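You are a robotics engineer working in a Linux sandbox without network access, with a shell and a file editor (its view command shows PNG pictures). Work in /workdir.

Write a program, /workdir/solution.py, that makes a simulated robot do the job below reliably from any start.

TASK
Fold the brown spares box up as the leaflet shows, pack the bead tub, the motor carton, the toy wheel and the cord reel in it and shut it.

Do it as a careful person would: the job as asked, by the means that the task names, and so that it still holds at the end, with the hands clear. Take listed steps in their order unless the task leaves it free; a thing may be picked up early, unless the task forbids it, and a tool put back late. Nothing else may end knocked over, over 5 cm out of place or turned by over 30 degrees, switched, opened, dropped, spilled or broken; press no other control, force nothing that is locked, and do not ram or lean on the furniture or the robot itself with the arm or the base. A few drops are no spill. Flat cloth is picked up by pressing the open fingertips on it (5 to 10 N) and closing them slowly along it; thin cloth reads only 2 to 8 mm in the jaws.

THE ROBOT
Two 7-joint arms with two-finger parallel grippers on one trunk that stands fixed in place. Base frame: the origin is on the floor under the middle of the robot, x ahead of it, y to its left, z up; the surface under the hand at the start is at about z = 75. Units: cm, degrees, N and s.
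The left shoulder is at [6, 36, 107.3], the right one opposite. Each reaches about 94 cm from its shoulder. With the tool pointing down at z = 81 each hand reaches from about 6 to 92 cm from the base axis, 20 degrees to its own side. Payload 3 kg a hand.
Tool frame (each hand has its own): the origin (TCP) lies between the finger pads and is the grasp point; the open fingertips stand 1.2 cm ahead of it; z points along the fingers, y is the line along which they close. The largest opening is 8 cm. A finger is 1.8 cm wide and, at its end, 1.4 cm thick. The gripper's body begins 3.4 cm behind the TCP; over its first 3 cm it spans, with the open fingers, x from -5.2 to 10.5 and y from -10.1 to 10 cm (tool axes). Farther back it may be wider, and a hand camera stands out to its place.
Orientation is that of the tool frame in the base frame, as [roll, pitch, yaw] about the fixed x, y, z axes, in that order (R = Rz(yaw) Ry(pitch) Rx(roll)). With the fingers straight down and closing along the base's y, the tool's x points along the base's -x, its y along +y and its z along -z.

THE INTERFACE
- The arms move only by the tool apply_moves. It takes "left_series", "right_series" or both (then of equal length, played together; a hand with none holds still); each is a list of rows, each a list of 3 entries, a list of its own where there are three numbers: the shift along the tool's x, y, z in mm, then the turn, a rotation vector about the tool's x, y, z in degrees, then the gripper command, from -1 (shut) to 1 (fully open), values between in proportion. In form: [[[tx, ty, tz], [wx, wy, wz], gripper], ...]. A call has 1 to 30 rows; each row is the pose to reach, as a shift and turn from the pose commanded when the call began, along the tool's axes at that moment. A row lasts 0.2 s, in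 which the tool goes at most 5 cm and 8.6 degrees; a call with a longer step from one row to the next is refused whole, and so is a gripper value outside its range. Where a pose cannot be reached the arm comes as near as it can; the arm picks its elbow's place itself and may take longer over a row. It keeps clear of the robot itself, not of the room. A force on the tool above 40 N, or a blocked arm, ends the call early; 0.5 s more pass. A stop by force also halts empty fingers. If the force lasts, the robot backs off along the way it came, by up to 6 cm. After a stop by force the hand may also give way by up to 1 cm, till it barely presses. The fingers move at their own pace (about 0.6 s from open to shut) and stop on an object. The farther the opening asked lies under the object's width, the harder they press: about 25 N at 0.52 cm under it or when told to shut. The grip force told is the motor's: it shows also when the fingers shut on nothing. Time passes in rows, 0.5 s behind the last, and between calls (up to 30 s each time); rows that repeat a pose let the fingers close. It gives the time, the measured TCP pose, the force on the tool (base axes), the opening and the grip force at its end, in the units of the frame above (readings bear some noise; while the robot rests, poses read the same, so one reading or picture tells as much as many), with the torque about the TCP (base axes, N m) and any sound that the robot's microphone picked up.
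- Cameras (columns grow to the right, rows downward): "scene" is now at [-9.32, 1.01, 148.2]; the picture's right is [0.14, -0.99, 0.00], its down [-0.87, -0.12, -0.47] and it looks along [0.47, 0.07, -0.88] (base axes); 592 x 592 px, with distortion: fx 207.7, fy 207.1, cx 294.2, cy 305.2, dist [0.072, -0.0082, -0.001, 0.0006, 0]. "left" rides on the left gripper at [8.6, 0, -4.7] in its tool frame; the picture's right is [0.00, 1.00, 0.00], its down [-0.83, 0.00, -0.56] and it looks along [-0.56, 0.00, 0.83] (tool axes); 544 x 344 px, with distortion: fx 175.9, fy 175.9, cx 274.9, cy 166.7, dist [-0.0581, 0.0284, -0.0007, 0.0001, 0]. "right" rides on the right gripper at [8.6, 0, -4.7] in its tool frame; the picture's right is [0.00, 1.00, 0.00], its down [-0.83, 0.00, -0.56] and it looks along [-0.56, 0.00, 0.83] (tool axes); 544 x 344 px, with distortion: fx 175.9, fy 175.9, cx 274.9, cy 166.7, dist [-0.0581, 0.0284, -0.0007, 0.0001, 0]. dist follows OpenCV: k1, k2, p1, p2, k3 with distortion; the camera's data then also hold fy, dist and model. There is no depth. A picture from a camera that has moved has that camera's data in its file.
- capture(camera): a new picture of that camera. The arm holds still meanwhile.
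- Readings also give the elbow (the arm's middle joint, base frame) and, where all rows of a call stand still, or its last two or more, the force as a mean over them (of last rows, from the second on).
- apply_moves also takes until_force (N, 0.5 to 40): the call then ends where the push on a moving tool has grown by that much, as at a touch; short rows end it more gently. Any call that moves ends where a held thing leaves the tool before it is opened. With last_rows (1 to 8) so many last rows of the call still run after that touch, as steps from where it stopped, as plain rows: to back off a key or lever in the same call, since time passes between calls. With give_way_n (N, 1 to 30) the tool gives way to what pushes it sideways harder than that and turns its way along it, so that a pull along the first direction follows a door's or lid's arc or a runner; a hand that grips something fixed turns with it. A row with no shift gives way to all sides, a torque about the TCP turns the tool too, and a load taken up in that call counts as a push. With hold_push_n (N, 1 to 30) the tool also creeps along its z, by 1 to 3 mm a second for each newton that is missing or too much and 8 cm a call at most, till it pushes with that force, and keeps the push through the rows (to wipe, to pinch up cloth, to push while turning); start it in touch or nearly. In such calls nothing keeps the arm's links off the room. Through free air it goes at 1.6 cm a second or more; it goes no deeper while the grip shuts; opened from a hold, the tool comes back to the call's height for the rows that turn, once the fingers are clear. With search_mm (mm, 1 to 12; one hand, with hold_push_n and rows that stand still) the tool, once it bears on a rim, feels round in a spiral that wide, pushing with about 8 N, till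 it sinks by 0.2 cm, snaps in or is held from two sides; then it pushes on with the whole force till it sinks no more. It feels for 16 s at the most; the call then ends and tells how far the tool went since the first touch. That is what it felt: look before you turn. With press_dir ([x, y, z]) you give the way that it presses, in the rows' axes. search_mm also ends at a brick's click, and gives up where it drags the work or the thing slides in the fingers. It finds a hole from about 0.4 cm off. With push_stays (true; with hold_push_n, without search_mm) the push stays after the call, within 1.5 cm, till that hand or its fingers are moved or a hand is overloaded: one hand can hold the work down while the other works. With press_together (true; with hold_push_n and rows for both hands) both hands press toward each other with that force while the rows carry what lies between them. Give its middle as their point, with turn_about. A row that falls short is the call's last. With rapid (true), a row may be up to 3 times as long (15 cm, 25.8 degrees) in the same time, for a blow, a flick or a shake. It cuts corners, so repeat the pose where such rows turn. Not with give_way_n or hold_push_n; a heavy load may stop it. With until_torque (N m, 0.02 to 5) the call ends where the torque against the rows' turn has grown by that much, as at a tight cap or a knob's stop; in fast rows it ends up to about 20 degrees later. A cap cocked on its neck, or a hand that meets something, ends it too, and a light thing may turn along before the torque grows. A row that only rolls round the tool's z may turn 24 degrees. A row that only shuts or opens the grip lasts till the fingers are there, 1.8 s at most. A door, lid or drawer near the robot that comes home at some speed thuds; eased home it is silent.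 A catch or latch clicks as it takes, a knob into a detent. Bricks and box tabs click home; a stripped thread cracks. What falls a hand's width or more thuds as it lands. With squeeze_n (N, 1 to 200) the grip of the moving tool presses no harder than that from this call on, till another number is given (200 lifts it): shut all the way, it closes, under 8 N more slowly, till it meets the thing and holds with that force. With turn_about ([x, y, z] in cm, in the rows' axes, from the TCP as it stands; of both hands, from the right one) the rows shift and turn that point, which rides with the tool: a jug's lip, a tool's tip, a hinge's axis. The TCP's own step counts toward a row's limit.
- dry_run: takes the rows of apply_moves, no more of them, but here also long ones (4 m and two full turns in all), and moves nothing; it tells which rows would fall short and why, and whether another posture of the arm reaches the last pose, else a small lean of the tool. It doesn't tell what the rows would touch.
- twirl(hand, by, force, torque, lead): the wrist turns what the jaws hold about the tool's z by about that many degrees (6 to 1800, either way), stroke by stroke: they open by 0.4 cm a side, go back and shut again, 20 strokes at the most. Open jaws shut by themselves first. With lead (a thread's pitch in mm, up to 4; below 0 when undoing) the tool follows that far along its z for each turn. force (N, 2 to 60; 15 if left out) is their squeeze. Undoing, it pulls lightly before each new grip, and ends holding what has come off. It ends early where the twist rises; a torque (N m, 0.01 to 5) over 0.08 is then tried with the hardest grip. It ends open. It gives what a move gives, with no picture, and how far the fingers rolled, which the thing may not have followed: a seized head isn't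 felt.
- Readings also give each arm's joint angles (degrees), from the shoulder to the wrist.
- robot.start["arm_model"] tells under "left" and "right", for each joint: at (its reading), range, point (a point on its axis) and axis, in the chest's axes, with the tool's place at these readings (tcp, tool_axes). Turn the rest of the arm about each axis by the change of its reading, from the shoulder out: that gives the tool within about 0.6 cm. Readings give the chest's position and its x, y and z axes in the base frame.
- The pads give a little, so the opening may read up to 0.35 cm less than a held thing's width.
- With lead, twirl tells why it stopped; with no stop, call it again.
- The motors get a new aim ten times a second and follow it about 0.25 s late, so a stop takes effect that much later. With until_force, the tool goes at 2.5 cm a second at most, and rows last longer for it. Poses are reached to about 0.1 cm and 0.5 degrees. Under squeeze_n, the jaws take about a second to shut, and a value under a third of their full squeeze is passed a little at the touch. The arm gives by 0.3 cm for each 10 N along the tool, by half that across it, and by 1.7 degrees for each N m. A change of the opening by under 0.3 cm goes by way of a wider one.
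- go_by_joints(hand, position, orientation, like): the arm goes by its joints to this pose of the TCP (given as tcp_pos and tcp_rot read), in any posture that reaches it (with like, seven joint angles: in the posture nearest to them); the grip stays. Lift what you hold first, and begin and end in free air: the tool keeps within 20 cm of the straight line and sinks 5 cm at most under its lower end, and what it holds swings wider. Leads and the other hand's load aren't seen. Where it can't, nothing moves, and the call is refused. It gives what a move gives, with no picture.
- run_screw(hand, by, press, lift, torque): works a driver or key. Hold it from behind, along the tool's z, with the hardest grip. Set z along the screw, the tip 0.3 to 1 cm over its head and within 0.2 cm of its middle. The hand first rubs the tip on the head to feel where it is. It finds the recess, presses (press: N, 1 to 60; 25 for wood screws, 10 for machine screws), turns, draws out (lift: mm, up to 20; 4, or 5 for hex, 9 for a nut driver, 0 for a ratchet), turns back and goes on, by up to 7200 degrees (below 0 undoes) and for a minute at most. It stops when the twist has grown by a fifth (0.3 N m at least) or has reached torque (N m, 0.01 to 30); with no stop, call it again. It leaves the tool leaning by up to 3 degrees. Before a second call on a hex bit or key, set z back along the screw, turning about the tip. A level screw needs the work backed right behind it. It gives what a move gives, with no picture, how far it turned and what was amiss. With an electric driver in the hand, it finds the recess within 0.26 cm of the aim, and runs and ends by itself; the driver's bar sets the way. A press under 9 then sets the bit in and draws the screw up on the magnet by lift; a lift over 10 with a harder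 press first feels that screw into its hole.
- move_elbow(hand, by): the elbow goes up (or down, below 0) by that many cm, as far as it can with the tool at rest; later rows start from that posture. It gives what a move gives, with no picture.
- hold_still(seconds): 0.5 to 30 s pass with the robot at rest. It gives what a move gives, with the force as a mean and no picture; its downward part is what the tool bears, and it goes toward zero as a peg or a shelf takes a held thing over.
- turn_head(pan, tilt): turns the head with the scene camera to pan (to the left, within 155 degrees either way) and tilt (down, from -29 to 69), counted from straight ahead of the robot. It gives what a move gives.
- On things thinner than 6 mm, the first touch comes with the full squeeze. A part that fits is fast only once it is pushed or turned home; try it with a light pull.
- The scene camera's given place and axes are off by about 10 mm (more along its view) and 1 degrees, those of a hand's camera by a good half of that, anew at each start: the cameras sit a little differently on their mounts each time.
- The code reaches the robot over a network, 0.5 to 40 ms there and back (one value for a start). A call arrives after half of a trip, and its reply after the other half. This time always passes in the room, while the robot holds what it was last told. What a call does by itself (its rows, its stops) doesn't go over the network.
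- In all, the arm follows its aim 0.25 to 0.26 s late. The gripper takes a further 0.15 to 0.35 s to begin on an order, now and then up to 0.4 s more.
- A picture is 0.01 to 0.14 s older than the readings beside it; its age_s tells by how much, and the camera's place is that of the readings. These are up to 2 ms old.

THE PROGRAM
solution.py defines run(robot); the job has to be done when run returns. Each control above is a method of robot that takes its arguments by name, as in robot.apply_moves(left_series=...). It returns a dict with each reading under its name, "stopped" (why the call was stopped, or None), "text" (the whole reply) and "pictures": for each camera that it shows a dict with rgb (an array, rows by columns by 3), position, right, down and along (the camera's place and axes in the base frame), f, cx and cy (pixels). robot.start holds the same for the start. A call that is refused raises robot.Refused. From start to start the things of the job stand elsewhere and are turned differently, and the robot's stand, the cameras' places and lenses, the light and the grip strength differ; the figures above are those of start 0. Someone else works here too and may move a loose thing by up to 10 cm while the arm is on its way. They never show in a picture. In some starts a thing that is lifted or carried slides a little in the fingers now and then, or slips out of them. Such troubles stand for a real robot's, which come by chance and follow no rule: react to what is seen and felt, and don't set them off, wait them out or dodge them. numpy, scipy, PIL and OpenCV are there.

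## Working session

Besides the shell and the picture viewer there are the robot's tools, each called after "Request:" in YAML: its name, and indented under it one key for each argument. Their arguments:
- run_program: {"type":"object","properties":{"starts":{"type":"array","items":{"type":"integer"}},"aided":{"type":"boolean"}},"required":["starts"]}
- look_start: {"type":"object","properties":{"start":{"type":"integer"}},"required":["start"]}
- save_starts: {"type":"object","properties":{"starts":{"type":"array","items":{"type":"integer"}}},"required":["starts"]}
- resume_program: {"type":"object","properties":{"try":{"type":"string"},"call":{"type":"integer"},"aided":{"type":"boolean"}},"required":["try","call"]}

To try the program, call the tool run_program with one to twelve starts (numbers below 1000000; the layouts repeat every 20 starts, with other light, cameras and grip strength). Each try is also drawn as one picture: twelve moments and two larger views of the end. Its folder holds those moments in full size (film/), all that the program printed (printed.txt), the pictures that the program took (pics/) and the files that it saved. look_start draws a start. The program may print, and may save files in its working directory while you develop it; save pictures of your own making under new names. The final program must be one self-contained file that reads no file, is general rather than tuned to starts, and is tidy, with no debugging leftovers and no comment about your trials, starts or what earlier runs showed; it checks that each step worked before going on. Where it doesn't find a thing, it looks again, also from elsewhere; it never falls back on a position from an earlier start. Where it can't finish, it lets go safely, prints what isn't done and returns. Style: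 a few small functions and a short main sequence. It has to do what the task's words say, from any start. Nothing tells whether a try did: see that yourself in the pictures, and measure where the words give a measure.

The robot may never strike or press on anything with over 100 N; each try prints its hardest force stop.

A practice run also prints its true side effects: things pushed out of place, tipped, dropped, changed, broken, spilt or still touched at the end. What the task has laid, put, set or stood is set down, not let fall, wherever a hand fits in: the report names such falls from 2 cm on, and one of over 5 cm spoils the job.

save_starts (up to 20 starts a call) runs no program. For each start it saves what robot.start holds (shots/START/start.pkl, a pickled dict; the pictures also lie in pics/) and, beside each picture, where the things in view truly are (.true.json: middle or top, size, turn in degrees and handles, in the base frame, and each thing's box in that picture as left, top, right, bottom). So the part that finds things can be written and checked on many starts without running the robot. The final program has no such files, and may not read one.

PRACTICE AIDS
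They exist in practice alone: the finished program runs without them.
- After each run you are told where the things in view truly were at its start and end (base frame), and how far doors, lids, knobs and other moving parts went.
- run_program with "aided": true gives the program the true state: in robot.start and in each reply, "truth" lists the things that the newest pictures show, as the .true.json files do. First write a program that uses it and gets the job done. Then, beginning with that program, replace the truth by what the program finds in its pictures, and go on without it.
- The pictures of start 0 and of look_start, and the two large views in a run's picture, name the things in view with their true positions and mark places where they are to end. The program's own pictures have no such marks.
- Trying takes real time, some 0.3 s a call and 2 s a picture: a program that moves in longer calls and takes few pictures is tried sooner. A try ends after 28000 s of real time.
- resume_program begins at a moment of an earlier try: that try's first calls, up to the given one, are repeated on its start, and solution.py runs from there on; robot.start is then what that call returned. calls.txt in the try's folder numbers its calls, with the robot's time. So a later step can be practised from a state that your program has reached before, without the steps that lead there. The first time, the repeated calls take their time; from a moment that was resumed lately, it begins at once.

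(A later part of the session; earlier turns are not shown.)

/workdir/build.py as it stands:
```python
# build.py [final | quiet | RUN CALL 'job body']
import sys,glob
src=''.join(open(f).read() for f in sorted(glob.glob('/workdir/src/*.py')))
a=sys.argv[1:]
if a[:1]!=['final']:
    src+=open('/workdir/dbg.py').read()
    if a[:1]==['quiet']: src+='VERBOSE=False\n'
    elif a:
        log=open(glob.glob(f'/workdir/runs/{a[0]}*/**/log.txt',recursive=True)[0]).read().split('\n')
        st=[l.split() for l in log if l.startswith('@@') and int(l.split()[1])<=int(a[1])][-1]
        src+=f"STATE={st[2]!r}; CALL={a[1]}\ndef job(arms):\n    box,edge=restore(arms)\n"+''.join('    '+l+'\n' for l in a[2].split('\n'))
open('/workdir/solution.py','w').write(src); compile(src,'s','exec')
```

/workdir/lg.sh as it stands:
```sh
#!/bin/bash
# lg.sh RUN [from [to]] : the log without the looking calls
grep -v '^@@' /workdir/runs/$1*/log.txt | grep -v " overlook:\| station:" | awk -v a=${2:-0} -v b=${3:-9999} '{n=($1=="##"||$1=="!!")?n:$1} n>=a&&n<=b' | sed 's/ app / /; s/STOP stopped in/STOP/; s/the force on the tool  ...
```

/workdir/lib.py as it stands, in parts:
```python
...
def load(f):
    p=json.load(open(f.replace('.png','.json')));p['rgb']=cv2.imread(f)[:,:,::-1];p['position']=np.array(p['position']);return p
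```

```bash
cd /workdir && W=220 ./lg.sh 076_start34 270 360
```

```text
270 fold_wing:807 L[13.5 13.8 15.5]f0w3.40 LID=7 LW=25 box=[48.5,-0.1,75.4],92,2 [30,4,-14,148,55,73,-5]
271 fold_wing:808 L[14.4 19.7 10. ]f1w4.20 box=[48.5,0.0,75.4],92,2 [21,26,-16,164,97,100,-52]
272 fold_wing:809 L[ 7. 18.2 11.4]f4w3.62 RW=133 box=[48.5,-0.2,75.4],92,2 [26,22,-6,162,112,95,-46]
273 fold_wing:811 L[ 6.9 18.3 11.2]f1w0.55 LW=27 RW=172 box=[48.6,-0.3,75.3],90,1 [26,23,-6,162,112,95,-46]
274 fold_wing:814 hol box=[48.6,-0.3,75.4],90,1 
275 fold_wing:815 L[ 5.1 17.9 11.6]f2w2.04 RW=157 box=[48.5,-0.3,75.4],91,1 [27,22,-4,161,115,94,-44]
276 fold_wing:806 R[-9.3 17.5 12. ]f2w0.25 LW=49 box=[48.4,-0.2,75.3],91,1 [35,8,-10,151,64,68,-9]
277 fold_wing:807 R[-13.5 13.7 15.5]f1w3.39 box=[48.4,-0.1,75.3],91,1 [30,4,-14,148,54,74,-5]
278 fold_wing:808 R[-14.4 19.7 9.9]f1w4.13 BW=42 box=[48.3,-0.1,75.2],91,0 [19,26,-16,164,96,99,-52]
279 fold_wing:809 R[-7. 18.1 11.3]f3w3.59 LW=133 box=[48.4,0.3,75.3],91,1 [25,22,-6,162,110,95,-46]
280 fold_wing:811 R[-6.9 18.2 11.3]f0w0.51 BW=40 LW=172 box=[48.6,0.3,75.4],91,1 STOP row 1 (left hand): the held thing left the tool; the commanded pose is now the measured one [25,22,-6,162,111,95,-46]
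281 fold_wing:811 R[-6.9 18.3 11.2]f2w0.50 box=[48.5,0.1,75.4],91,1 [25,22,-6,162,111,95,-46]
282 fold_wing:814 hol 
283 fold_wing:815 R[-5.1 17.8 11.6]f2w2.02 LW=156 box=[48.5,0.2,75.3],91,1 [26,22,-4,161,114,94,-44]
284 fold_wings:832 L[ 7.1 16.8 12.5]f1w6.48 R[-7.1 16.8 12.6]f0w6.52 LW=100 RW=99 box=[48.4,0.1,75.1],90,0 [25,20,-6,161,111,94,-43] [24,20,-6,161,110,94,-43]
285 fold_wings:834 L[18.4 17.2 16.4]f0w6.48 R[-18.5 17. 16.4]f1w6.52 [14,9,-21,167,86,95,-39] [13,9,-21,167,84,95,-38]
## 291 at [ 48.6 0. -89.6] e[ 0.2 -0.1 0.4] sh0.95 WT80/75 RW100/99 LW98/100
## spot bead tub [44.2 47.6 18.4] err [ -0.12 -0.45 -49.56]
## spot motor carton [ 53.9 47.1 180. ] err [-0.37 -0.87 0. ]
## spot toy wheel [ 42.1 -47.8 0. ] err [ -0.12 0.28 -63. ]
## spot cord reel [ 64.1 -48.1 153.4] err [ -0.22 0.04 -49.57]
298 pick_up:919 L[24. 9.2 37. ]f1w7.95 [21,-37,-1,146,0,71,20]
299 pick_up:920 L[ 47. -11.6 16.1]f0w7.95 [7,14,-19,127,7,40,-17]
300 pick_up:921 cap 
## spot motor carton [54.5 47.9 0. ] err [ 0.15 -0.12 0. ]
301 pick_up:928 L[47.7 -6.2 5. ]f2w6.17 [4,23,-16,136,16,22,-25]
302 pick_up:929 L[47.7 -6.3 2.2]f1w6.17 [2,28,-13,135,18,19,-27]
303 pick_up:930 L[47.7 -6.3 2.2]f1w3.92 carton=[54.3,47.8,76.3],0 [2,28,-13,135,19,19,-27]
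304 set_down:944 L[ 3.7 -3.2 3.4]f0w3.92 carton=[51.6,3.8,77.5],0 [46,31,-10,124,12,26,26]
305 set_down:947 L[ 3.8 -3.2 2.5]f1w3.92 box=[48.5,0.1,75.1],90,0 carton=[51.5,3.8,76.6],0 STOP row 4 (left hand): touch
306 set_down:948 L[ 3.8 -3.2 2.5]f1w4.74 WT=74 box=[48.5,0.4,75.1],91,0 carton=[51.6,4.1,76.6],0 [46,32,-10,123,13,25,26]
307 set_down:949 L[ 3.8 -3.2 9.3]f1w4.74 [48,23,-12,125,9,32,29]
## 313 at [ 48.7 0.3 -89.2] e[ 0.2 -0.1 -0.2] sh0.94 WT80/74
314 pick_up:919 R[-18.2 8.3 26.1]f1w8.00 [18,-23,10,152,5,51,24]
315 pick_up:920 R[-48. 1.3 16.1]f1w8.00 [-1,-3,-15,149,-2,33,-14]
316 pick_up:921 cap 
## spot toy wheel [ 42.2 -48.2 45. ] err [ -0.01 -0.06 -18. ]
317 pick_up:928 R[-48.4 7.1 4.9]f1w7.63 [-4,11,-12,158,11,11,-26]
318 pick_up:929 R[-48.4 7.2 2. ]f1w7.63 [-9,18,-6,157,16,6,-30]
319 pick_up:930 R[-48.4 7.2 2. ]f2w5.02 wheel=[42.2,-48.2,76.0],1 [-9,17,-6,157,16,6,-30]
320 set_down:944 R[-3.1 -3.3 3.3]f1w5.02 wheel=[52.1,-2.8,77.3],1 [42,32,-6,122,7,26,30]
321 set_down:947 R[-3.1 -3.3 2.3]f1w5.02 wheel=[52.1,-2.7,76.3],1 STOP row 4 (right hand): touch
322 set_down:948 R[-3.1 -3.3 2.3]f1w6.16 box=[48.6,0.3,75.1],91,0 carton=[51.6,4.0,76.6],0 wheel=[52.1,-2.8,76.3],0 [42,33,-6,122,7,26,30]
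323 set_down:949 R[-3. -3.3 9.1]f1w6.16 BW=38 box=[48.6,0.2,75.1],91,0 carton=[51.6,3.9,76.6],0 wheel=[52.1,-2.9,76.3],0 [43,24,-7,123,6,33,31]
## 329 at [ 48.7 0.1 -89.4] e[ 0.1 -0.1 -0.4] sh0.94 WT80/74 RFE84/90
330 pick_up:919 L[18.2 7.8 26. ]f0w7.97 [17,-23,10,152,6,51,23]
331 pick_up:920 L[47.4 -2. 16.1]f1w7.97 [-1,0,-13,145,0,34,-14]
332 pick_up:921 cap 
## spot bead tub [ 44.5 47.8 135. ] err [ 0.21 -0.16 67. ]
333 pick_up:928 L[47.7 3.7 5. ]f1w6.79 [-4,13,-10,154,10,13,-24]
334 pick_up:929 L[47.7 3.6 2.1]f0w6.79 [-8,19,-6,153,13,8,-27]
335 pick_up:930 L[47.7 3.6 2.1]f1w4.36 tub=[44.3,47.8,76.3],0 [-8,19,-6,153,13,8,-27]
336 set_down:944 L[3.3 2.9 3.3]f1w4.38 tub=[45.5,3.4,77.5],0 [45,26,-5,133,6,21,35]
337 set_down:947 L[3.3 2.8 2.4]f1w4.38 tub=[45.6,3.4,76.6],0 STOP row 4 (left hand): touch
338 set_down:948 L[3.3 2.8 2.4]f1w5.26 box=[48.6,0.3,75.1],90,0 carton=[51.6,4.0,76.6],0 tub=[45.5,3.8,76.7],4 wheel=[52.1,-2.8,76.3],0 [44,28,-4,133,6,20,35]
339 set_down:949 L[3.2 2.8 9.3]f2w5.26 tub=[45.6,3.6,83.7],4 [46,18,-6,134,4,28,37]
## 345 at [ 48.7 0.1 -89.4] e[ 0.1 -0.2 0.6] sh0.94 WT80/74 RFE84/90
346 pick_up:919 R[-18. 8.2 26. ]f1w7.99 [16,-23,12,152,6,51,23]
347 pick_up:920 R[-48.4 -21. 16.2]f1w7.99 [-6,29,-6,103,4,48,-14]
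348 pick_up:921 cap 
## spot cord reel [ 64.3 -48.2 153.4] err [ -0.04 -0.05 -49.57]
349 pick_up:928 R[-48.4 -15.1 5.1]f1w5.99 [-7,33,-5,117,6,31,-16]
350 pick_up:929 R[-48.3 -15.1 2.1]f1w5.99 [-7,36,-4,116,6,28,-16]
351 pick_up:930 R[-48.3 -15.1 2.1]f1w3.62 reel=[64.3,-48.0,76.3],0 [-7,36,-4,116,6,28,-16]
352 set_down:944 R[-3.4 2.8 3.2]f1w3.62 reel=[45.9,-3.3,77.5],0 [38,26,1,133,-1,21,39]
353 set_down:947 R[-3.4 2.8 2.4]f1w3.62 reel=[46.0,-3.3,76.6],0 STOP row 4 (right hand): touch
354 set_down:948 R[-3.4 2.8 2.4]f1w4.56 [38,28,1,132,-1,20,39]
355 set_down:949 R[-3.6 2.8 9.4]f1w4.56 [38,17,1,134,-1,28,39]
## 361 at [ 48.7 0.2 -89.5] e[ 0.1 -0.1 0.5] sh0.96 WT80/74 RFE84/90
```

```bash
cd /workdir && grep -n "^332 \|^331 " runs/076_start26/log.txt; grep -n "^33[0-3]" runs/076_start26/calls.txt | cut -c1-300; python3 - <<'E'
import json,glob
f=glob.glob('shots/*/pics/*scene*.true.json')[0]
for t in json.load(open(f)) if isinstance(json.load(open(f)),list) else json.load(open(f)).get('things',[]):
    if 'box' not in t['name']: print(t)
E
python3 build.py 076_start34 337 "hand='left'
def snap():
    r=arms.robot.capture(camera='left'); arms.robot.capture(camera='scene'); print(LOG.T['bead tub'], arms.readings['left_gripper_force'], arms.width(hand))
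snap()
arms.grip(hand,5.3); print(arms.readings['text']); snap()
arms.shift(hand,1*UP,speed=3); snap()
arms.shift(hand,1*UP,speed=3); snap()
arms.shift(hand,5*UP); snap()"
```

```text
375:331 pick_up:928 app L[-47.7 6.6 4.9]f2w6.76 tub=[42.8,41.9,76.3],0   [-3,11,-12,158,12,12,-27]
376:332 pick_up:929 app L[-47.8 6.6 3.8]f1w6.76 tub=[42.8,41.3,76.3],0  STOP stopped in row 1 (left hand): the force on the tool changed by as much as was asked; the commanded pose now li [-5,14,-10,157,14,10,-29]
330:330 619.0 s capture
331:331 620.6 s apply_moves
332:332 621.9 s apply_moves
333:333 622.6 s apply_moves
{'name': 'bead tub', 'centre': [42.1, 30.0, 76.3], 'size': [4.6, 4.6, 2.6], 'yaw': -67.0, 'tilt': 0, 'foot_top_z': [75.0, 77.6], 'box': [196, 330, 211, 344]}
{'name': 'motor carton', 'centre': [64.4, 30.9, 76.3], 'size': [5.6, 4.0, 2.6], 'yaw': 81.0, 'tilt': 0, 'foot_top_z': [75.0, 77.6], 'box': [203, 289, 220, 301]}
{'name': 'toy wheel', 'centre': [42.1, -33.9, 76.0], 'size': [5.4, 5.4, 2.0], 'yaw': 33.0, 'tilt': 0, 'foot_top_z': [75.0, 77.0], 'box': [365, 323, 379, 336]}
{'name': 'cord reel', 'centre': [56.6, -47.5, 76.3], 'size': [3.8, 3.8, 2.6], 'yaw': -112.0, 'tilt': 0, 'foot_top_z': [75.0, 77.6], 'box': [388, 294, 400, 304]}
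{'name': 'leaflet', 'centre': [87.5, -3.0, 88.3], 'size': [42.0, 19.3, 26.5], 'yaw': -90.0, 'tilt': 0, 'foot_top_z': [75.0, 101.5], 'box': [240, 203, 332, 276]}
```

Request:
resume_program:
  try: "076_start34"
  call: 337
  aided: true

```text
start 34: the program ran to its end; ended at 663 s after 14 calls; force stops 0; side effects: spare beads is still touched; picture: runs/077_start34/film.png
truly, at the start (base frame, cm): brown spares box middle [53.2, 8.8, 75.1], turned 134.0 degrees; bead tub middle [43.8, 41.8, 76.3], turned 68.0 degrees; brown spares box inside top [53.0, 8.7, 75.3], turned 134.0 degrees; motor carton middle [52.9, 38.1, 76.3], turned 40.0 degrees; toy wheel middle [41.3, -27.0, 76.0], turned -117.0 degrees; cord reel middle [63.8, -29.6, 76.3], turned 22.0 degrees; brown spares box left lid wing middle [44.8, -13.5, 75.1], turned to 0.0 degrees (shut 90.0, open 0.0); brown spares box left back ear middle [53.2, -6.8, 75.1], turned to 0.0 degrees (shut 90.0, open 0.0); brown spares box right front ear middle [53.1, 24.4, 75.1], turned to -0.0 degrees (shut 90.0, open 0.0); brown spares box lid middle [37.9, -5.8, 75.1], turned to -0.0 degrees (shut 90.0, open 0.0); brown spares box inner wall middle [65.3, 20.4, 75.1], turned to -0.0 degrees (shut 90.0, open 0.0); brown spares box wall top middle [63.1, 18.4, 75.1], turned to -0.0 degrees (shut 90.0, open 0.0); brown spares box front wall middle [61.0, 16.3, 75.1], turned to -0.0 degrees (shut 90.0, open 0.0); brown spares box back wall middle [45.4, 1.3, 75.1], turned to -0.0 degrees (shut 90.0, open 0.0); brown spares box lid flap middle [30.8, -12.6, 75.1], turned to -0.0 degrees (shut 90.0, open 0.0); brown spares box right side middle [45.3, 17.0, 75.1], turned to 0.0 degrees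 (shut 90.0, open 0.0)
truly, at the end (base frame, cm): brown spares box middle [48.6, 0.3, 75.1], turned 90.0 degrees; bead tub middle [45.7, 4.0, 83.7], turned 67.0 degrees; brown spares box inside top [48.4, 0.3, 75.3], turned 90.0 degrees; motor carton middle [51.6, 4.0, 76.6], turned 0.0 degrees; toy wheel middle [52.1, -2.8, 76.3], turned -116.0 degrees; cord reel middle [64.3, -48.1, 76.3], turned 23.0 degrees; brown spares box right back ear middle [40.6, 5.9, 77.8], turned to 87.5 degrees (shut 90.0, open 0.0); brown spares box right side middle [48.5, 8.9, 77.8], turned to 89.5 degrees (shut 90.0, open 0.0); brown spares box back wall middle [38.3, 0.2, 76.8], turned to 38.4 degrees (shut 90.0, open 0.0); brown spares box wall top middle [56.4, 0.3, 80.5], turned to 74.5 degrees (shut 90.0, open 0.0); brown spares box inner wall middle [56.0, 0.3, 78.0], turned to 104.4 degrees (shut 90.0, open 0.0); brown spares box left back ear middle [40.7, -5.6, 77.9], turned to 88.2 degrees (shut 90.0, open 0.0); brown spares box left side middle [48.6, -8.4, 77.8], turned to 88.6 degrees (shut 90.0, open 0.0); brown spares box right lid wing middle [31.9, 8.0, 85.5], turned to 99.2 degrees (shut 90.0, open 0.0); brown spares box left front ear middle [56.4, -5.4, 77.9], turned to 89.6 degrees (shut 90.0, open 0.0); brown spares box lid middle [30.8, 0.1, 83.8], turned to 6.2 degrees (shut 90.0, open 0.0)
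truly, parts that move: brown spares box left lid wing turns from 90 (shut) to 0 (open) degrees: 0 at the start, 0 to 172 on the way, 99.6 at the end; brown spares box left back ear turns from 90 (shut) to 0 (open) degrees: 0 at the start, -10.2 to 150.4 on the way, 88.2 at the end; brown spares box right front ear turns from 90 (shut) to 0 (open) degrees: -0 at the start, -24.7 to 149 on the way, 89.6 at the end; brown spares box lid turns from 90 (shut) to 0 (open) degrees: -0 at the start, -1.1 to 21.3 on the way, 6.2 at the end; brown spares box inner wall turns from 90 (shut) to 0 (open) degrees: -0 at the start, -0.6 to 125.2 on the way, 104.4 at the end; brown spares box wall top turns from 90 (shut) to 0 (open) degrees: -0 at the start, -0.2 to 79.6 on the way, 74.5 at the end; brown spares box front wall turns from 90 (shut) to 0 (open) degrees: -0 at the start, -1.4 to 90.6 on the way, 89.7 at the end; brown spares box back wall turns from 90 (shut) to 0 (open) degrees: -0 at the start, -0.7 to 41.5 on the way, 38.4 at the end
{'name': 'bead tub', 'centre': [45.6, 3.4, 76.6], 'size': [4.6, 4.6, 2.6], 'yaw': 68.0, 'tilt': 0, 'foot_top_z': [75.3, 77.9]} 36.8 4.32
t: 659.7
left_tcp_pos: [45.82, 3.39, 77.35]
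left_tcp_rot: [-179.8, 0.1, -179.6]
left_ft_force: [-0.3, 0.3, -0.6]
left_mean force: [0.23, 0.01, -0.24]
left_wrist_torque: [-0.01, 0.05, -0.03]
left_width: 5.26
left_gripper_force: 0.1
left_joint angles: [44.5, 27.8, -4.4, 132.7, 6.3, 19.5, 35.1]
left_elbow: [22.21, 21.13, 131.22]
right_tcp_pos: [40.73, -17.75, 100.98]
right_tcp_rot: [179.8, 0.3, -179.9]
right_ft_force: [-0.4, 0.0, 0.1]
right_mean force: [0.0, 0.16, 0.03]
right_wrist_torque: [0.02, 0.02, -0.01]
right_width: 8.03
right_gripper_force: 0.0
right_joint angles: [16.2, -23.2, 11.6, 152.1, 5.9, 50.5, 23.0]
right_elbow: [0.67, -35.78, 139.63]
left joints allow a turn about the tool's z of: [290.0, -120.0]
chest position: [0.01, -0.0, 107.3]
chest axes: [[1.0, 0.0, 0.0], [0.0, 1.0, 0.0], [0.0, 0.0, 1.0]]
head pan, tilt: [5.3, 47.9]
{'name': 'bead tub', 'centre': [45.5, 3.8, 76.7], 'size': [4.6, 4.6, 2.6], 'yaw': 67.0, 'tilt': 4, 'foot_top_z': [75.3, 78.2]} 0.1 5.26
{'name': 'bead tub', 'centre': [45.5, 3.7, 77.8], 'size': [4.6, 4.6, 2.6], 'yaw': 67.0, 'tilt': 4, 'foot_top_z': [76.3, 79.3]} 0.1 5.26
{'name': 'bead tub', 'centre': [45.5, 3.7, 78.7], 'size': [4.6, 4.6, 2.6], 'yaw': 67.0, 'tilt': 4, 'foot_top_z': [77.3, 80.2]} 0.0 5.26
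{'name': 'bead tub', 'centre': [45.7, 4.0, 83.7], 'size': [4.6, 4.6, 2.6], 'yaw': 67.0, 'tilt': 4, 'foot_top_z': [82.2, 85.2]} 0.0 5.26
```

```bash
cd /workdir && ls runs/077_start34/pics | head -30; python3 - <<'E'
from PIL import Image
import glob
f=sorted(glob.glob('/workdir/runs/077_start34/pics/*left*.png'))
print(f)
ims=[Image.open(x).convert('RGB') for x in f]
ims=[ims[0],ims[-4] if len(ims)>4 else ims[1],ims[-2],ims[-1]]
W=Image.new('RGB',(1632,1032))
for i,im in enumerate(ims): W.paste(im.crop((136,130,408,302)).resize((816,516),Image.LANCZOS),((i%2)*816,(i//2)*516))
W.save('/workdir/v/a.png')
E
```

```text
385_left.json
385_left.png
386_scene.json
386_scene.png
388_left.json
388_left.png
389_scene.json
389_scene.png
391_left.json
391_left.png
392_scene.json
392_scene.png
394_left.json
394_left.png
395_scene.json
395_scene.png
397_left.json
397_left.png
398_scene.json
398_scene.png
['/workdir/runs/077_start34/pics/385_left.png', '/workdir/runs/077_start34/pics/388_left.png', '/workdir/runs/077_start34/pics/391_left.png', '/workdir/runs/077_start34/pics/394_left.png', '/workdir/runs/077_start34/pics/397_left.png']
```

View /workdir/v/a.png

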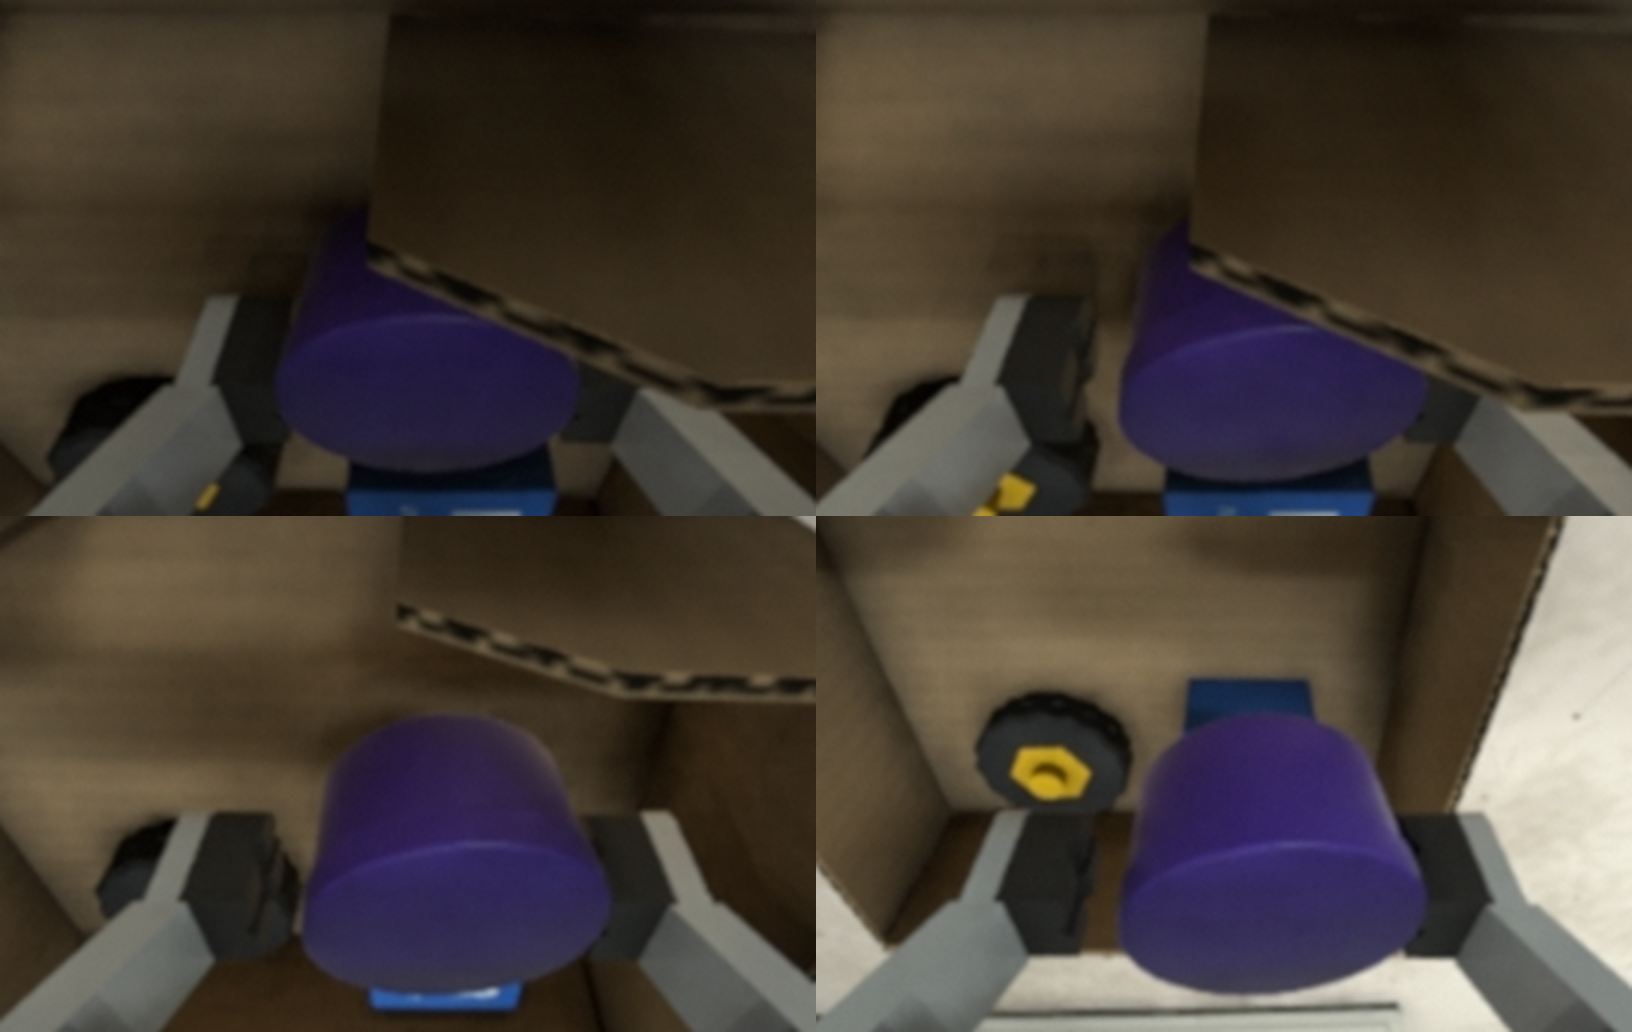

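```bash
cd /workdir && python3 build.py 076_start34 337 "hand='left'
T=lambda: (LOG.T['bead tub']['centre'],LOG.T['bead tub']['tilt'])
def probe(tag):
    arms.shift(hand,1*UP,speed=3); up=T(); arms.shift(hand,-1*UP,speed=3); print(tag,'STUCK' if up[0][2]>77 else 'free',up); return up[0][2]>77
arms.grip(hand,5.3)
probe('first')
arms.shift(hand,-0.4*UP,speed=2); print(arms.force(hand)); arms.shift(hand,0.4*UP,speed=2)
probe('after press')
base=box.point(3.3,2.8,2.35)
rng=np.random.default_rng(1)
for n in [200]*8+[12]*8:
    c=vec(T()[0]); 
    arms.go(hand,(vec(c[0]+rng.uniform(-.25,.25),c[1],base[2]),None,None),speed=3)
    arms.grip(hand,0,n); w=arms.width(hand)
    arms.go(hand,(base+UP,None,None),speed=5)
    arms.go(hand,(base-0.2*UP,None,None),speed=1.5,until_force=2.5)
    arms.grip(hand,5.3)
    probe(f'{n} w{w}')"
```

```text
(no output)
```

Request:
resume_program:
  try: "076_start34"
  call: 337
  aided: true

```text
start 34: the program ran to its end; ended at 705 s after 42 calls; force stops 0; side effects: none; picture: runs/078_start34/film.png
truly, at the start (base frame, cm): brown spares box middle [53.2, 8.8, 75.1], turned 134.0 degrees; bead tub middle [43.8, 41.8, 76.3], turned 68.0 degrees; brown spares box inside top [53.0, 8.7, 75.3], turned 134.0 degrees; motor carton middle [52.9, 38.1, 76.3], turned 40.0 degrees; toy wheel middle [41.3, -27.0, 76.0], turned -117.0 degrees; cord reel middle [63.8, -29.6, 76.3], turned 22.0 degrees; brown spares box left lid wing middle [44.8, -13.5, 75.1], turned to 0.0 degrees (shut 90.0, open 0.0); brown spares box left back ear middle [53.2, -6.8, 75.1], turned to 0.0 degrees (shut 90.0, open 0.0); brown spares box right front ear middle [53.1, 24.4, 75.1], turned to -0.0 degrees (shut 90.0, open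 0.0); brown spares box lid middle [37.9, -5.8, 75.1], turned to -0.0 degrees (shut 90.0, open 0.0); brown spares box inner wall middle [65.3, 20.4, 75.1], turned to -0.0 degrees (shut 90.0, open 0.0); brown spares box wall top middle [63.1, 18.4, 75.1], turned to -0.0 degrees (shut 90.0, open 0.0); brown spares box front wall middle [61.0, 16.3, 75.1], turned to -0.0 degrees (shut 90.0, open 0.0); brown spares box back wall middle [45.4, 1.3, 75.1], turned to -0.0 degrees (shut 90.0, open 0.0); brown spares box lid flap middle [30.8, -12.6, 75.1], turned to -0.0 degrees (shut 90.0, open 0.0); brown spares box right side middle [45.3, 17.0, 75.1], turned to 0.0 degrees (shut 90.0, open 0.0)
truly, at the end (base frame, cm): brown spares box middle [48.6, 0.3, 75.1], turned 90.0 degrees; bead tub middle [45.9, 3.4, 76.6], turned 66.0 degrees; brown spares box inside top [48.4, 0.3, 75.3], turned 90.0 degrees; motor carton middle [51.6, 4.0, 76.6], turned 0.0 degrees; toy wheel middle [52.1, -2.8, 76.3], turned -116.0 degrees; cord reel middle [64.3, -48.1, 76.3], turned 23.0 degrees; brown spares box right back ear middle [40.6, 6.0, 77.8], turned to 87.5 degrees (shut 90.0, open 0.0); brown spares box right side middle [48.5, 9.0, 77.8], turned to 89.4 degrees (shut 90.0, open 0.0); brown spares box back wall middle [38.3, 0.2, 76.8], turned to 38.3 degrees (shut 90.0, open 0.0); brown spares box left back ear middle [40.7, -5.5, 77.9], turned to 88.2 degrees (shut 90.0, open 0.0); brown spares box inner wall middle [56.1, 0.4, 78.0], turned to 104.5 degrees (shut 90.0, open 0.0); brown spares box right front ear middle [56.4, 6.1, 77.8], turned to 89.6 degrees (shut 90.0, open 0.0); brown spares box wall top middle [56.4, 0.4, 80.5], turned to 74.5 degrees (shut 90.0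, open 0.0); brown spares box left side middle [48.7, -8.4, 77.8], turned to 88.6 degrees (shut 90.0, open 0.0); brown spares box left front ear middle [56.5, -5.4, 77.9], turned to 89.6 degrees (shut 90.0, open 0.0); brown spares box lid middle [30.8, 0.2, 83.8], turned to 6.3 degrees (shut 90.0, open 0.0)
truly, parts that move: brown spares box left lid wing turns from 90 (shut) to 0 (open) degrees: 0 at the start, 0 to 0 on the way, 0 at the end; brown spares box left back ear turns from 90 (shut) to 0 (open) degrees: 0 at the start, 0 to 88.2 on the way, 88.2 at the end; brown spares box right front ear turns from 90 (shut) to 0 (open) degrees: -0 at the start, -0 to 89.6 on the way, 89.6 at the end; brown spares box lid turns from 90 (shut) to 0 (open) degrees: -0 at the start, -0 to 6.3 on the way, 6.3 at the end; brown spares box inner wall turns from 90 (shut) to 0 (open) degrees: -0 at the start, -0 to 104.5 on the way, 104.5 at the end; brown spares box wall top turns from 90 (shut) to 0 (open) degrees: -0 at the start, -0 to 74.5 on the way, 74.5 at the end; brown spares box front wall turns from 90 (shut) to 0 (open) degrees: -0 at the start, -0 to -0 on the way, -0 at the end; brown spares box back wall turns from 90 (shut) to 0 (open) degrees: -0 at the start, -0 to 38.4 on the way, 38.3 at the end
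first STUCK ([45.5, 3.7, 77.8], 4)
[ 0.6 -0.1  1.8]
after press free ([45.6, 3.6, 76.6], 0)
200 w4.38 free ([45.7, 3.4, 76.6], 0)
200 w4.36 free ([45.7, 3.4, 76.6], 0)
200 w4.35 free ([45.9, 3.4, 76.6], 0)
200 w4.36 free ([45.6, 3.4, 76.6], 0)
377 !! the left arm did not reach its pose
  short [-0.1 -0.  -1. ] 0.0 377 job:1132 app L[3.3 2.7 3.1]f1w5.31    [44,27,-4,133,5,21,36] []
   every row is in reach every row is in reach [21.98, 21.52, 131.97] [0.67, -35.78, 139.63]
Not done: the left arm did not reach its pose
```

```bash
cd /workdir && grep -h -o "the commanded pose[^\[]*" runs/*/log.txt runs/*/printed.txt | sed 's/[0-9.-]\+/N/g' | sort | uniq -c | sort -rn | head; W=250 ./lg.sh 078 370; grep -rh "now lies" runs/*/printed.txt | head -3
```

```text
     40 the commanded pose now li 
     31 the commanded pose now l 
     12 the commanded pose is now the measured one 
     12 the commanded pose is now the measured one
      3 the commanded pose now lies on the row's line, as far along as the tool got
      2 the commanded pose is now the measured one']
      1 the commanded pose is now the 
370 job:1132 L[3.3 2.8 3. ]f1w5.25 [44,27,-4,133,6,20,36]
371 probe:1119 L[3.3 2.7 4. ]f1w5.25 [45,25,-5,133,5,22,36]
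372 probe:1119 L[3.3 2.7 2.8]f1w5.25 [44,27,-4,133,6,20,36]
373 job:1128 L[3.3 3. 3.2]f1w5.25 [45,26,-4,133,5,20,36]
374 job:1129 L[3.3 3. 3.2]f1w4.36 [45,26,-4,133,5,20,36]
375 job:1130 L[3.3 2.7 4.1]f1w4.36 tub=[45.8,3.4,77.6],0 [45,25,-5,133,5,22,36]
376 job:1131 L[3.3 2.7 3.1]f1w4.36 tub=[45.9,3.4,76.6],0 STOP row 5 (left hand): touch
377 job:1132 L[3.3 2.7 3.1]f1w5.31 [44,27,-4,133,5,21,36]
!! the left arm did not reach its pose
stopped in row 7 (right hand): the force on the tool changed by as much as was asked; the commanded pose now lies on the row's line, as far along as the tool got
stopped in row 12 (left hand): the force on the tool changed by as much as was asked; the commanded pose now lies on the row's line, as far along as the tool got
stopped in row 4 (left hand): the force on the tool changed by as much as was asked; the commanded pose now lies on the row's line, as far along as the tool got
```

```bash
cd /workdir && python3 - <<'E'
import glob,pickle,base64,numpy as np
for f in sorted(glob.glob('runs/07[016]_start*/log.txt')):
    L=open(f).read().split('\n'); print(f)
    prev=None; fn=''
    out=[]
    for l in L:
        p=l.split()
        if len(p)>2 and p[0].isdigit() and not p[1].startswith(('overlook','station','locate')): fn=p[1].split(':')[0]
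        if l.startswith('## ') and ' at ' in l: sh=l.split('sh')[1][:4]
        if l.startswith('@@'):
            s=pickle.loads(base64.b64decode(p[2])); F=s[4]
            if prev: 
                ch=' '.join(f"{''.join(str(x)[:2] for x in (k if isinstance(k,tuple) else (k,)))}={v:.0f}" for k,v in F.items() if abs(v-prev[k])>4)
                out.append(f"{fn[:12]}({sh}) {ch}")
            prev=F
    print('   ',' | '.join(out))
E
```

```text
runs/070_start39/log.txt
    set_down(0.93)  | set_down(0.96)  | set_down(0.97)  | set_down(0.96)  | turn_box(0.96)  | shut_lid(0.98) ba=88 li=89 fl=88
runs/071_start20/log.txt
    set_down(1.00)  | lay_at_edge(0.77)  | raise_near_s(0.82) si1=87 ea11=-11 ea1-1=-10 si-1=14 | raise_far_si(0.96) si-1=83 | fold_ears(0.96) ea1-1=87 ea-1-1=88 | fold_ears(0.94) ea11=88 ea-11=88 | raise_front(0.97) fr=44 | roll_front(0.99) fr=90 to=80 in=100 si-1=89 | raise_back(0.97) ba=42 li=6 | fold_flap(0.95) fl=43 | turn_box(0.94)  | fold_wings(1.00) wi1=100 wi-1=98 | set_down(0.96)  | set_down(0.98)  | set_down(0.94)  | set_down(0.93)  | turn_box(1.00) fl=50 | shut_lid(1.02) ba=87 li=90 fl=88
runs/071_start21/log.txt
    set_down(0.98)  | lay_at_edge(0.74)  | raise_near_s(0.87) si1=87 ea11=-10 ea1-1=-9 si-1=14 | raise_far_si(0.99) si-1=83 | fold_ears(0.92) ea1-1=88 ea-1-1=88 | fold_ears(0.92) ea11=88 ea-11=89 | raise_front(0.98) fr=43
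runs/071_start26/log.txt
    set_down(0.98)  | lay_at_edge(0.74)  | raise_near_s(0.86) si1=87 ea11=-11 ea1-1=-11 si-1=13 | raise_far_si(0.97) si-1=84
runs/071_start34/log.txt
    set_down(0.93)  | lay_at_edge(0.72)  | raise_near_s(0.86) si1=85 ea11=-10 ea1-1=-10 si-1=12 | raise_far_si(0.94) si-1=85 | fold_ears(0.96) ea1-1=87 ea-1-1=90 | fold_ears(0.95) ea11=88 ea-11=88 | raise_front(0.94) fr=43
runs/071_start38/log.txt
    set_down(0.90)  | lay_at_edge(0.76) 
runs/076_start21/log.txt
    set_down(0.97)  | lay_at_edge(0.74)  | raise_near_s(0.89) si1=86 ea11=-6 ea1-1=-6 si-1=12 | raise_far_si(0.99) si-1=83 | fold_ears(0.93) ea1-1=88 ea-1-1=89 | fold_ears(0.95) ea11=88 ea-11=88 | raise_front(0.94) fr=42 | seat_tabs(0.96) fr=89 to=80 in=100 si-1=90 | raise_back(0.93) ba=41 li=7 | fold_flap(0.92) fl=75 | turn_box(0.84)  | fold_wings(0.96) wi1=99 wi-1=98 | set_down(0.95)  | set_down(0.95)  | set_down(0.93)  | set_down(0.94)  | turn_box(0.96)  | shut_lid(1.03) ba=88 li=89 fl=88
runs/076_start26/log.txt
    set_down(0.98)  | lay_at_edge(0.74)  | raise_near_s(0.91) si1=87 ea11=-11 ea1-1=-11 si-1=13 | raise_far_si(0.97) si-1=84 | fold_ears(0.92) ea1-1=87 ea-1-1=90 | fold_ears(0.94) ea11=88 ea-11=87 | raise_front(0.96) fr=43 | seat_tabs(1.01) fr=89 to=80 in=100 si-1=90 | raise_back(0.98) ba=41 li=8 | fold_flap(0.97) fl=52 | turn_box(0.85)  | fold_wings(0.95) wi1=99 wi-1=98 | set_down(0.91)  | set_down(0.93) 
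runs/076_start34/log.txt
    set_down(0.94)  | lay_at_edge(0.73)  | raise_near_s(0.82) si1=85 ea11=-10 ea1-1=-9 si-1=13 | raise_far_si(0.98) si-1=83 | fold_ears(0.94) ea1-1=88 ea-1-1=90 | fold_ears(0.94) ea11=88 ea-11=89 | raise_front(0.95) fr=43 | seat_tabs(0.99) fr=90 to=80 in=100 si-1=90 | raise_back(0.95) ba=41 li=7 | fold_flap(0.97) fl=53 | turn_box(0.81)  | fold_wings(0.95) wi1=100 wi-1=98 | set_down(0.94)  | set_down(0.94)  | set_down(0.94)  | set_down(0.96)  | turn_box(0.98)  | shut_lid(1.04) ba=87 li=90 fl=88
runs/076_start38/log.txt
    set_down(0.91)  | lay_at_edge(0.76)  | raise_near_s(0.86) si1=86 ea11=-8 ea1-1=-8 si-1=11 | raise_far_si(0.96) si-1=84 | fold_ears(0.92) ea1-1=88 ea-1-1=90 | fold_ears(0.98) ea11=88 ea-11=89 | raise_front(0.96) fr=43 | seat_tabs(0.99) fr=90 to=80 in=100 si-1=89 | raise_back(0.95) ba=41 li=7 | fold_flap(0.92) fl=53 | turn_box(0.84)  | fold_wings(0.93) wi1=99 wi-1=98 | set_down(0.94)  | set_down(0.95) 
```

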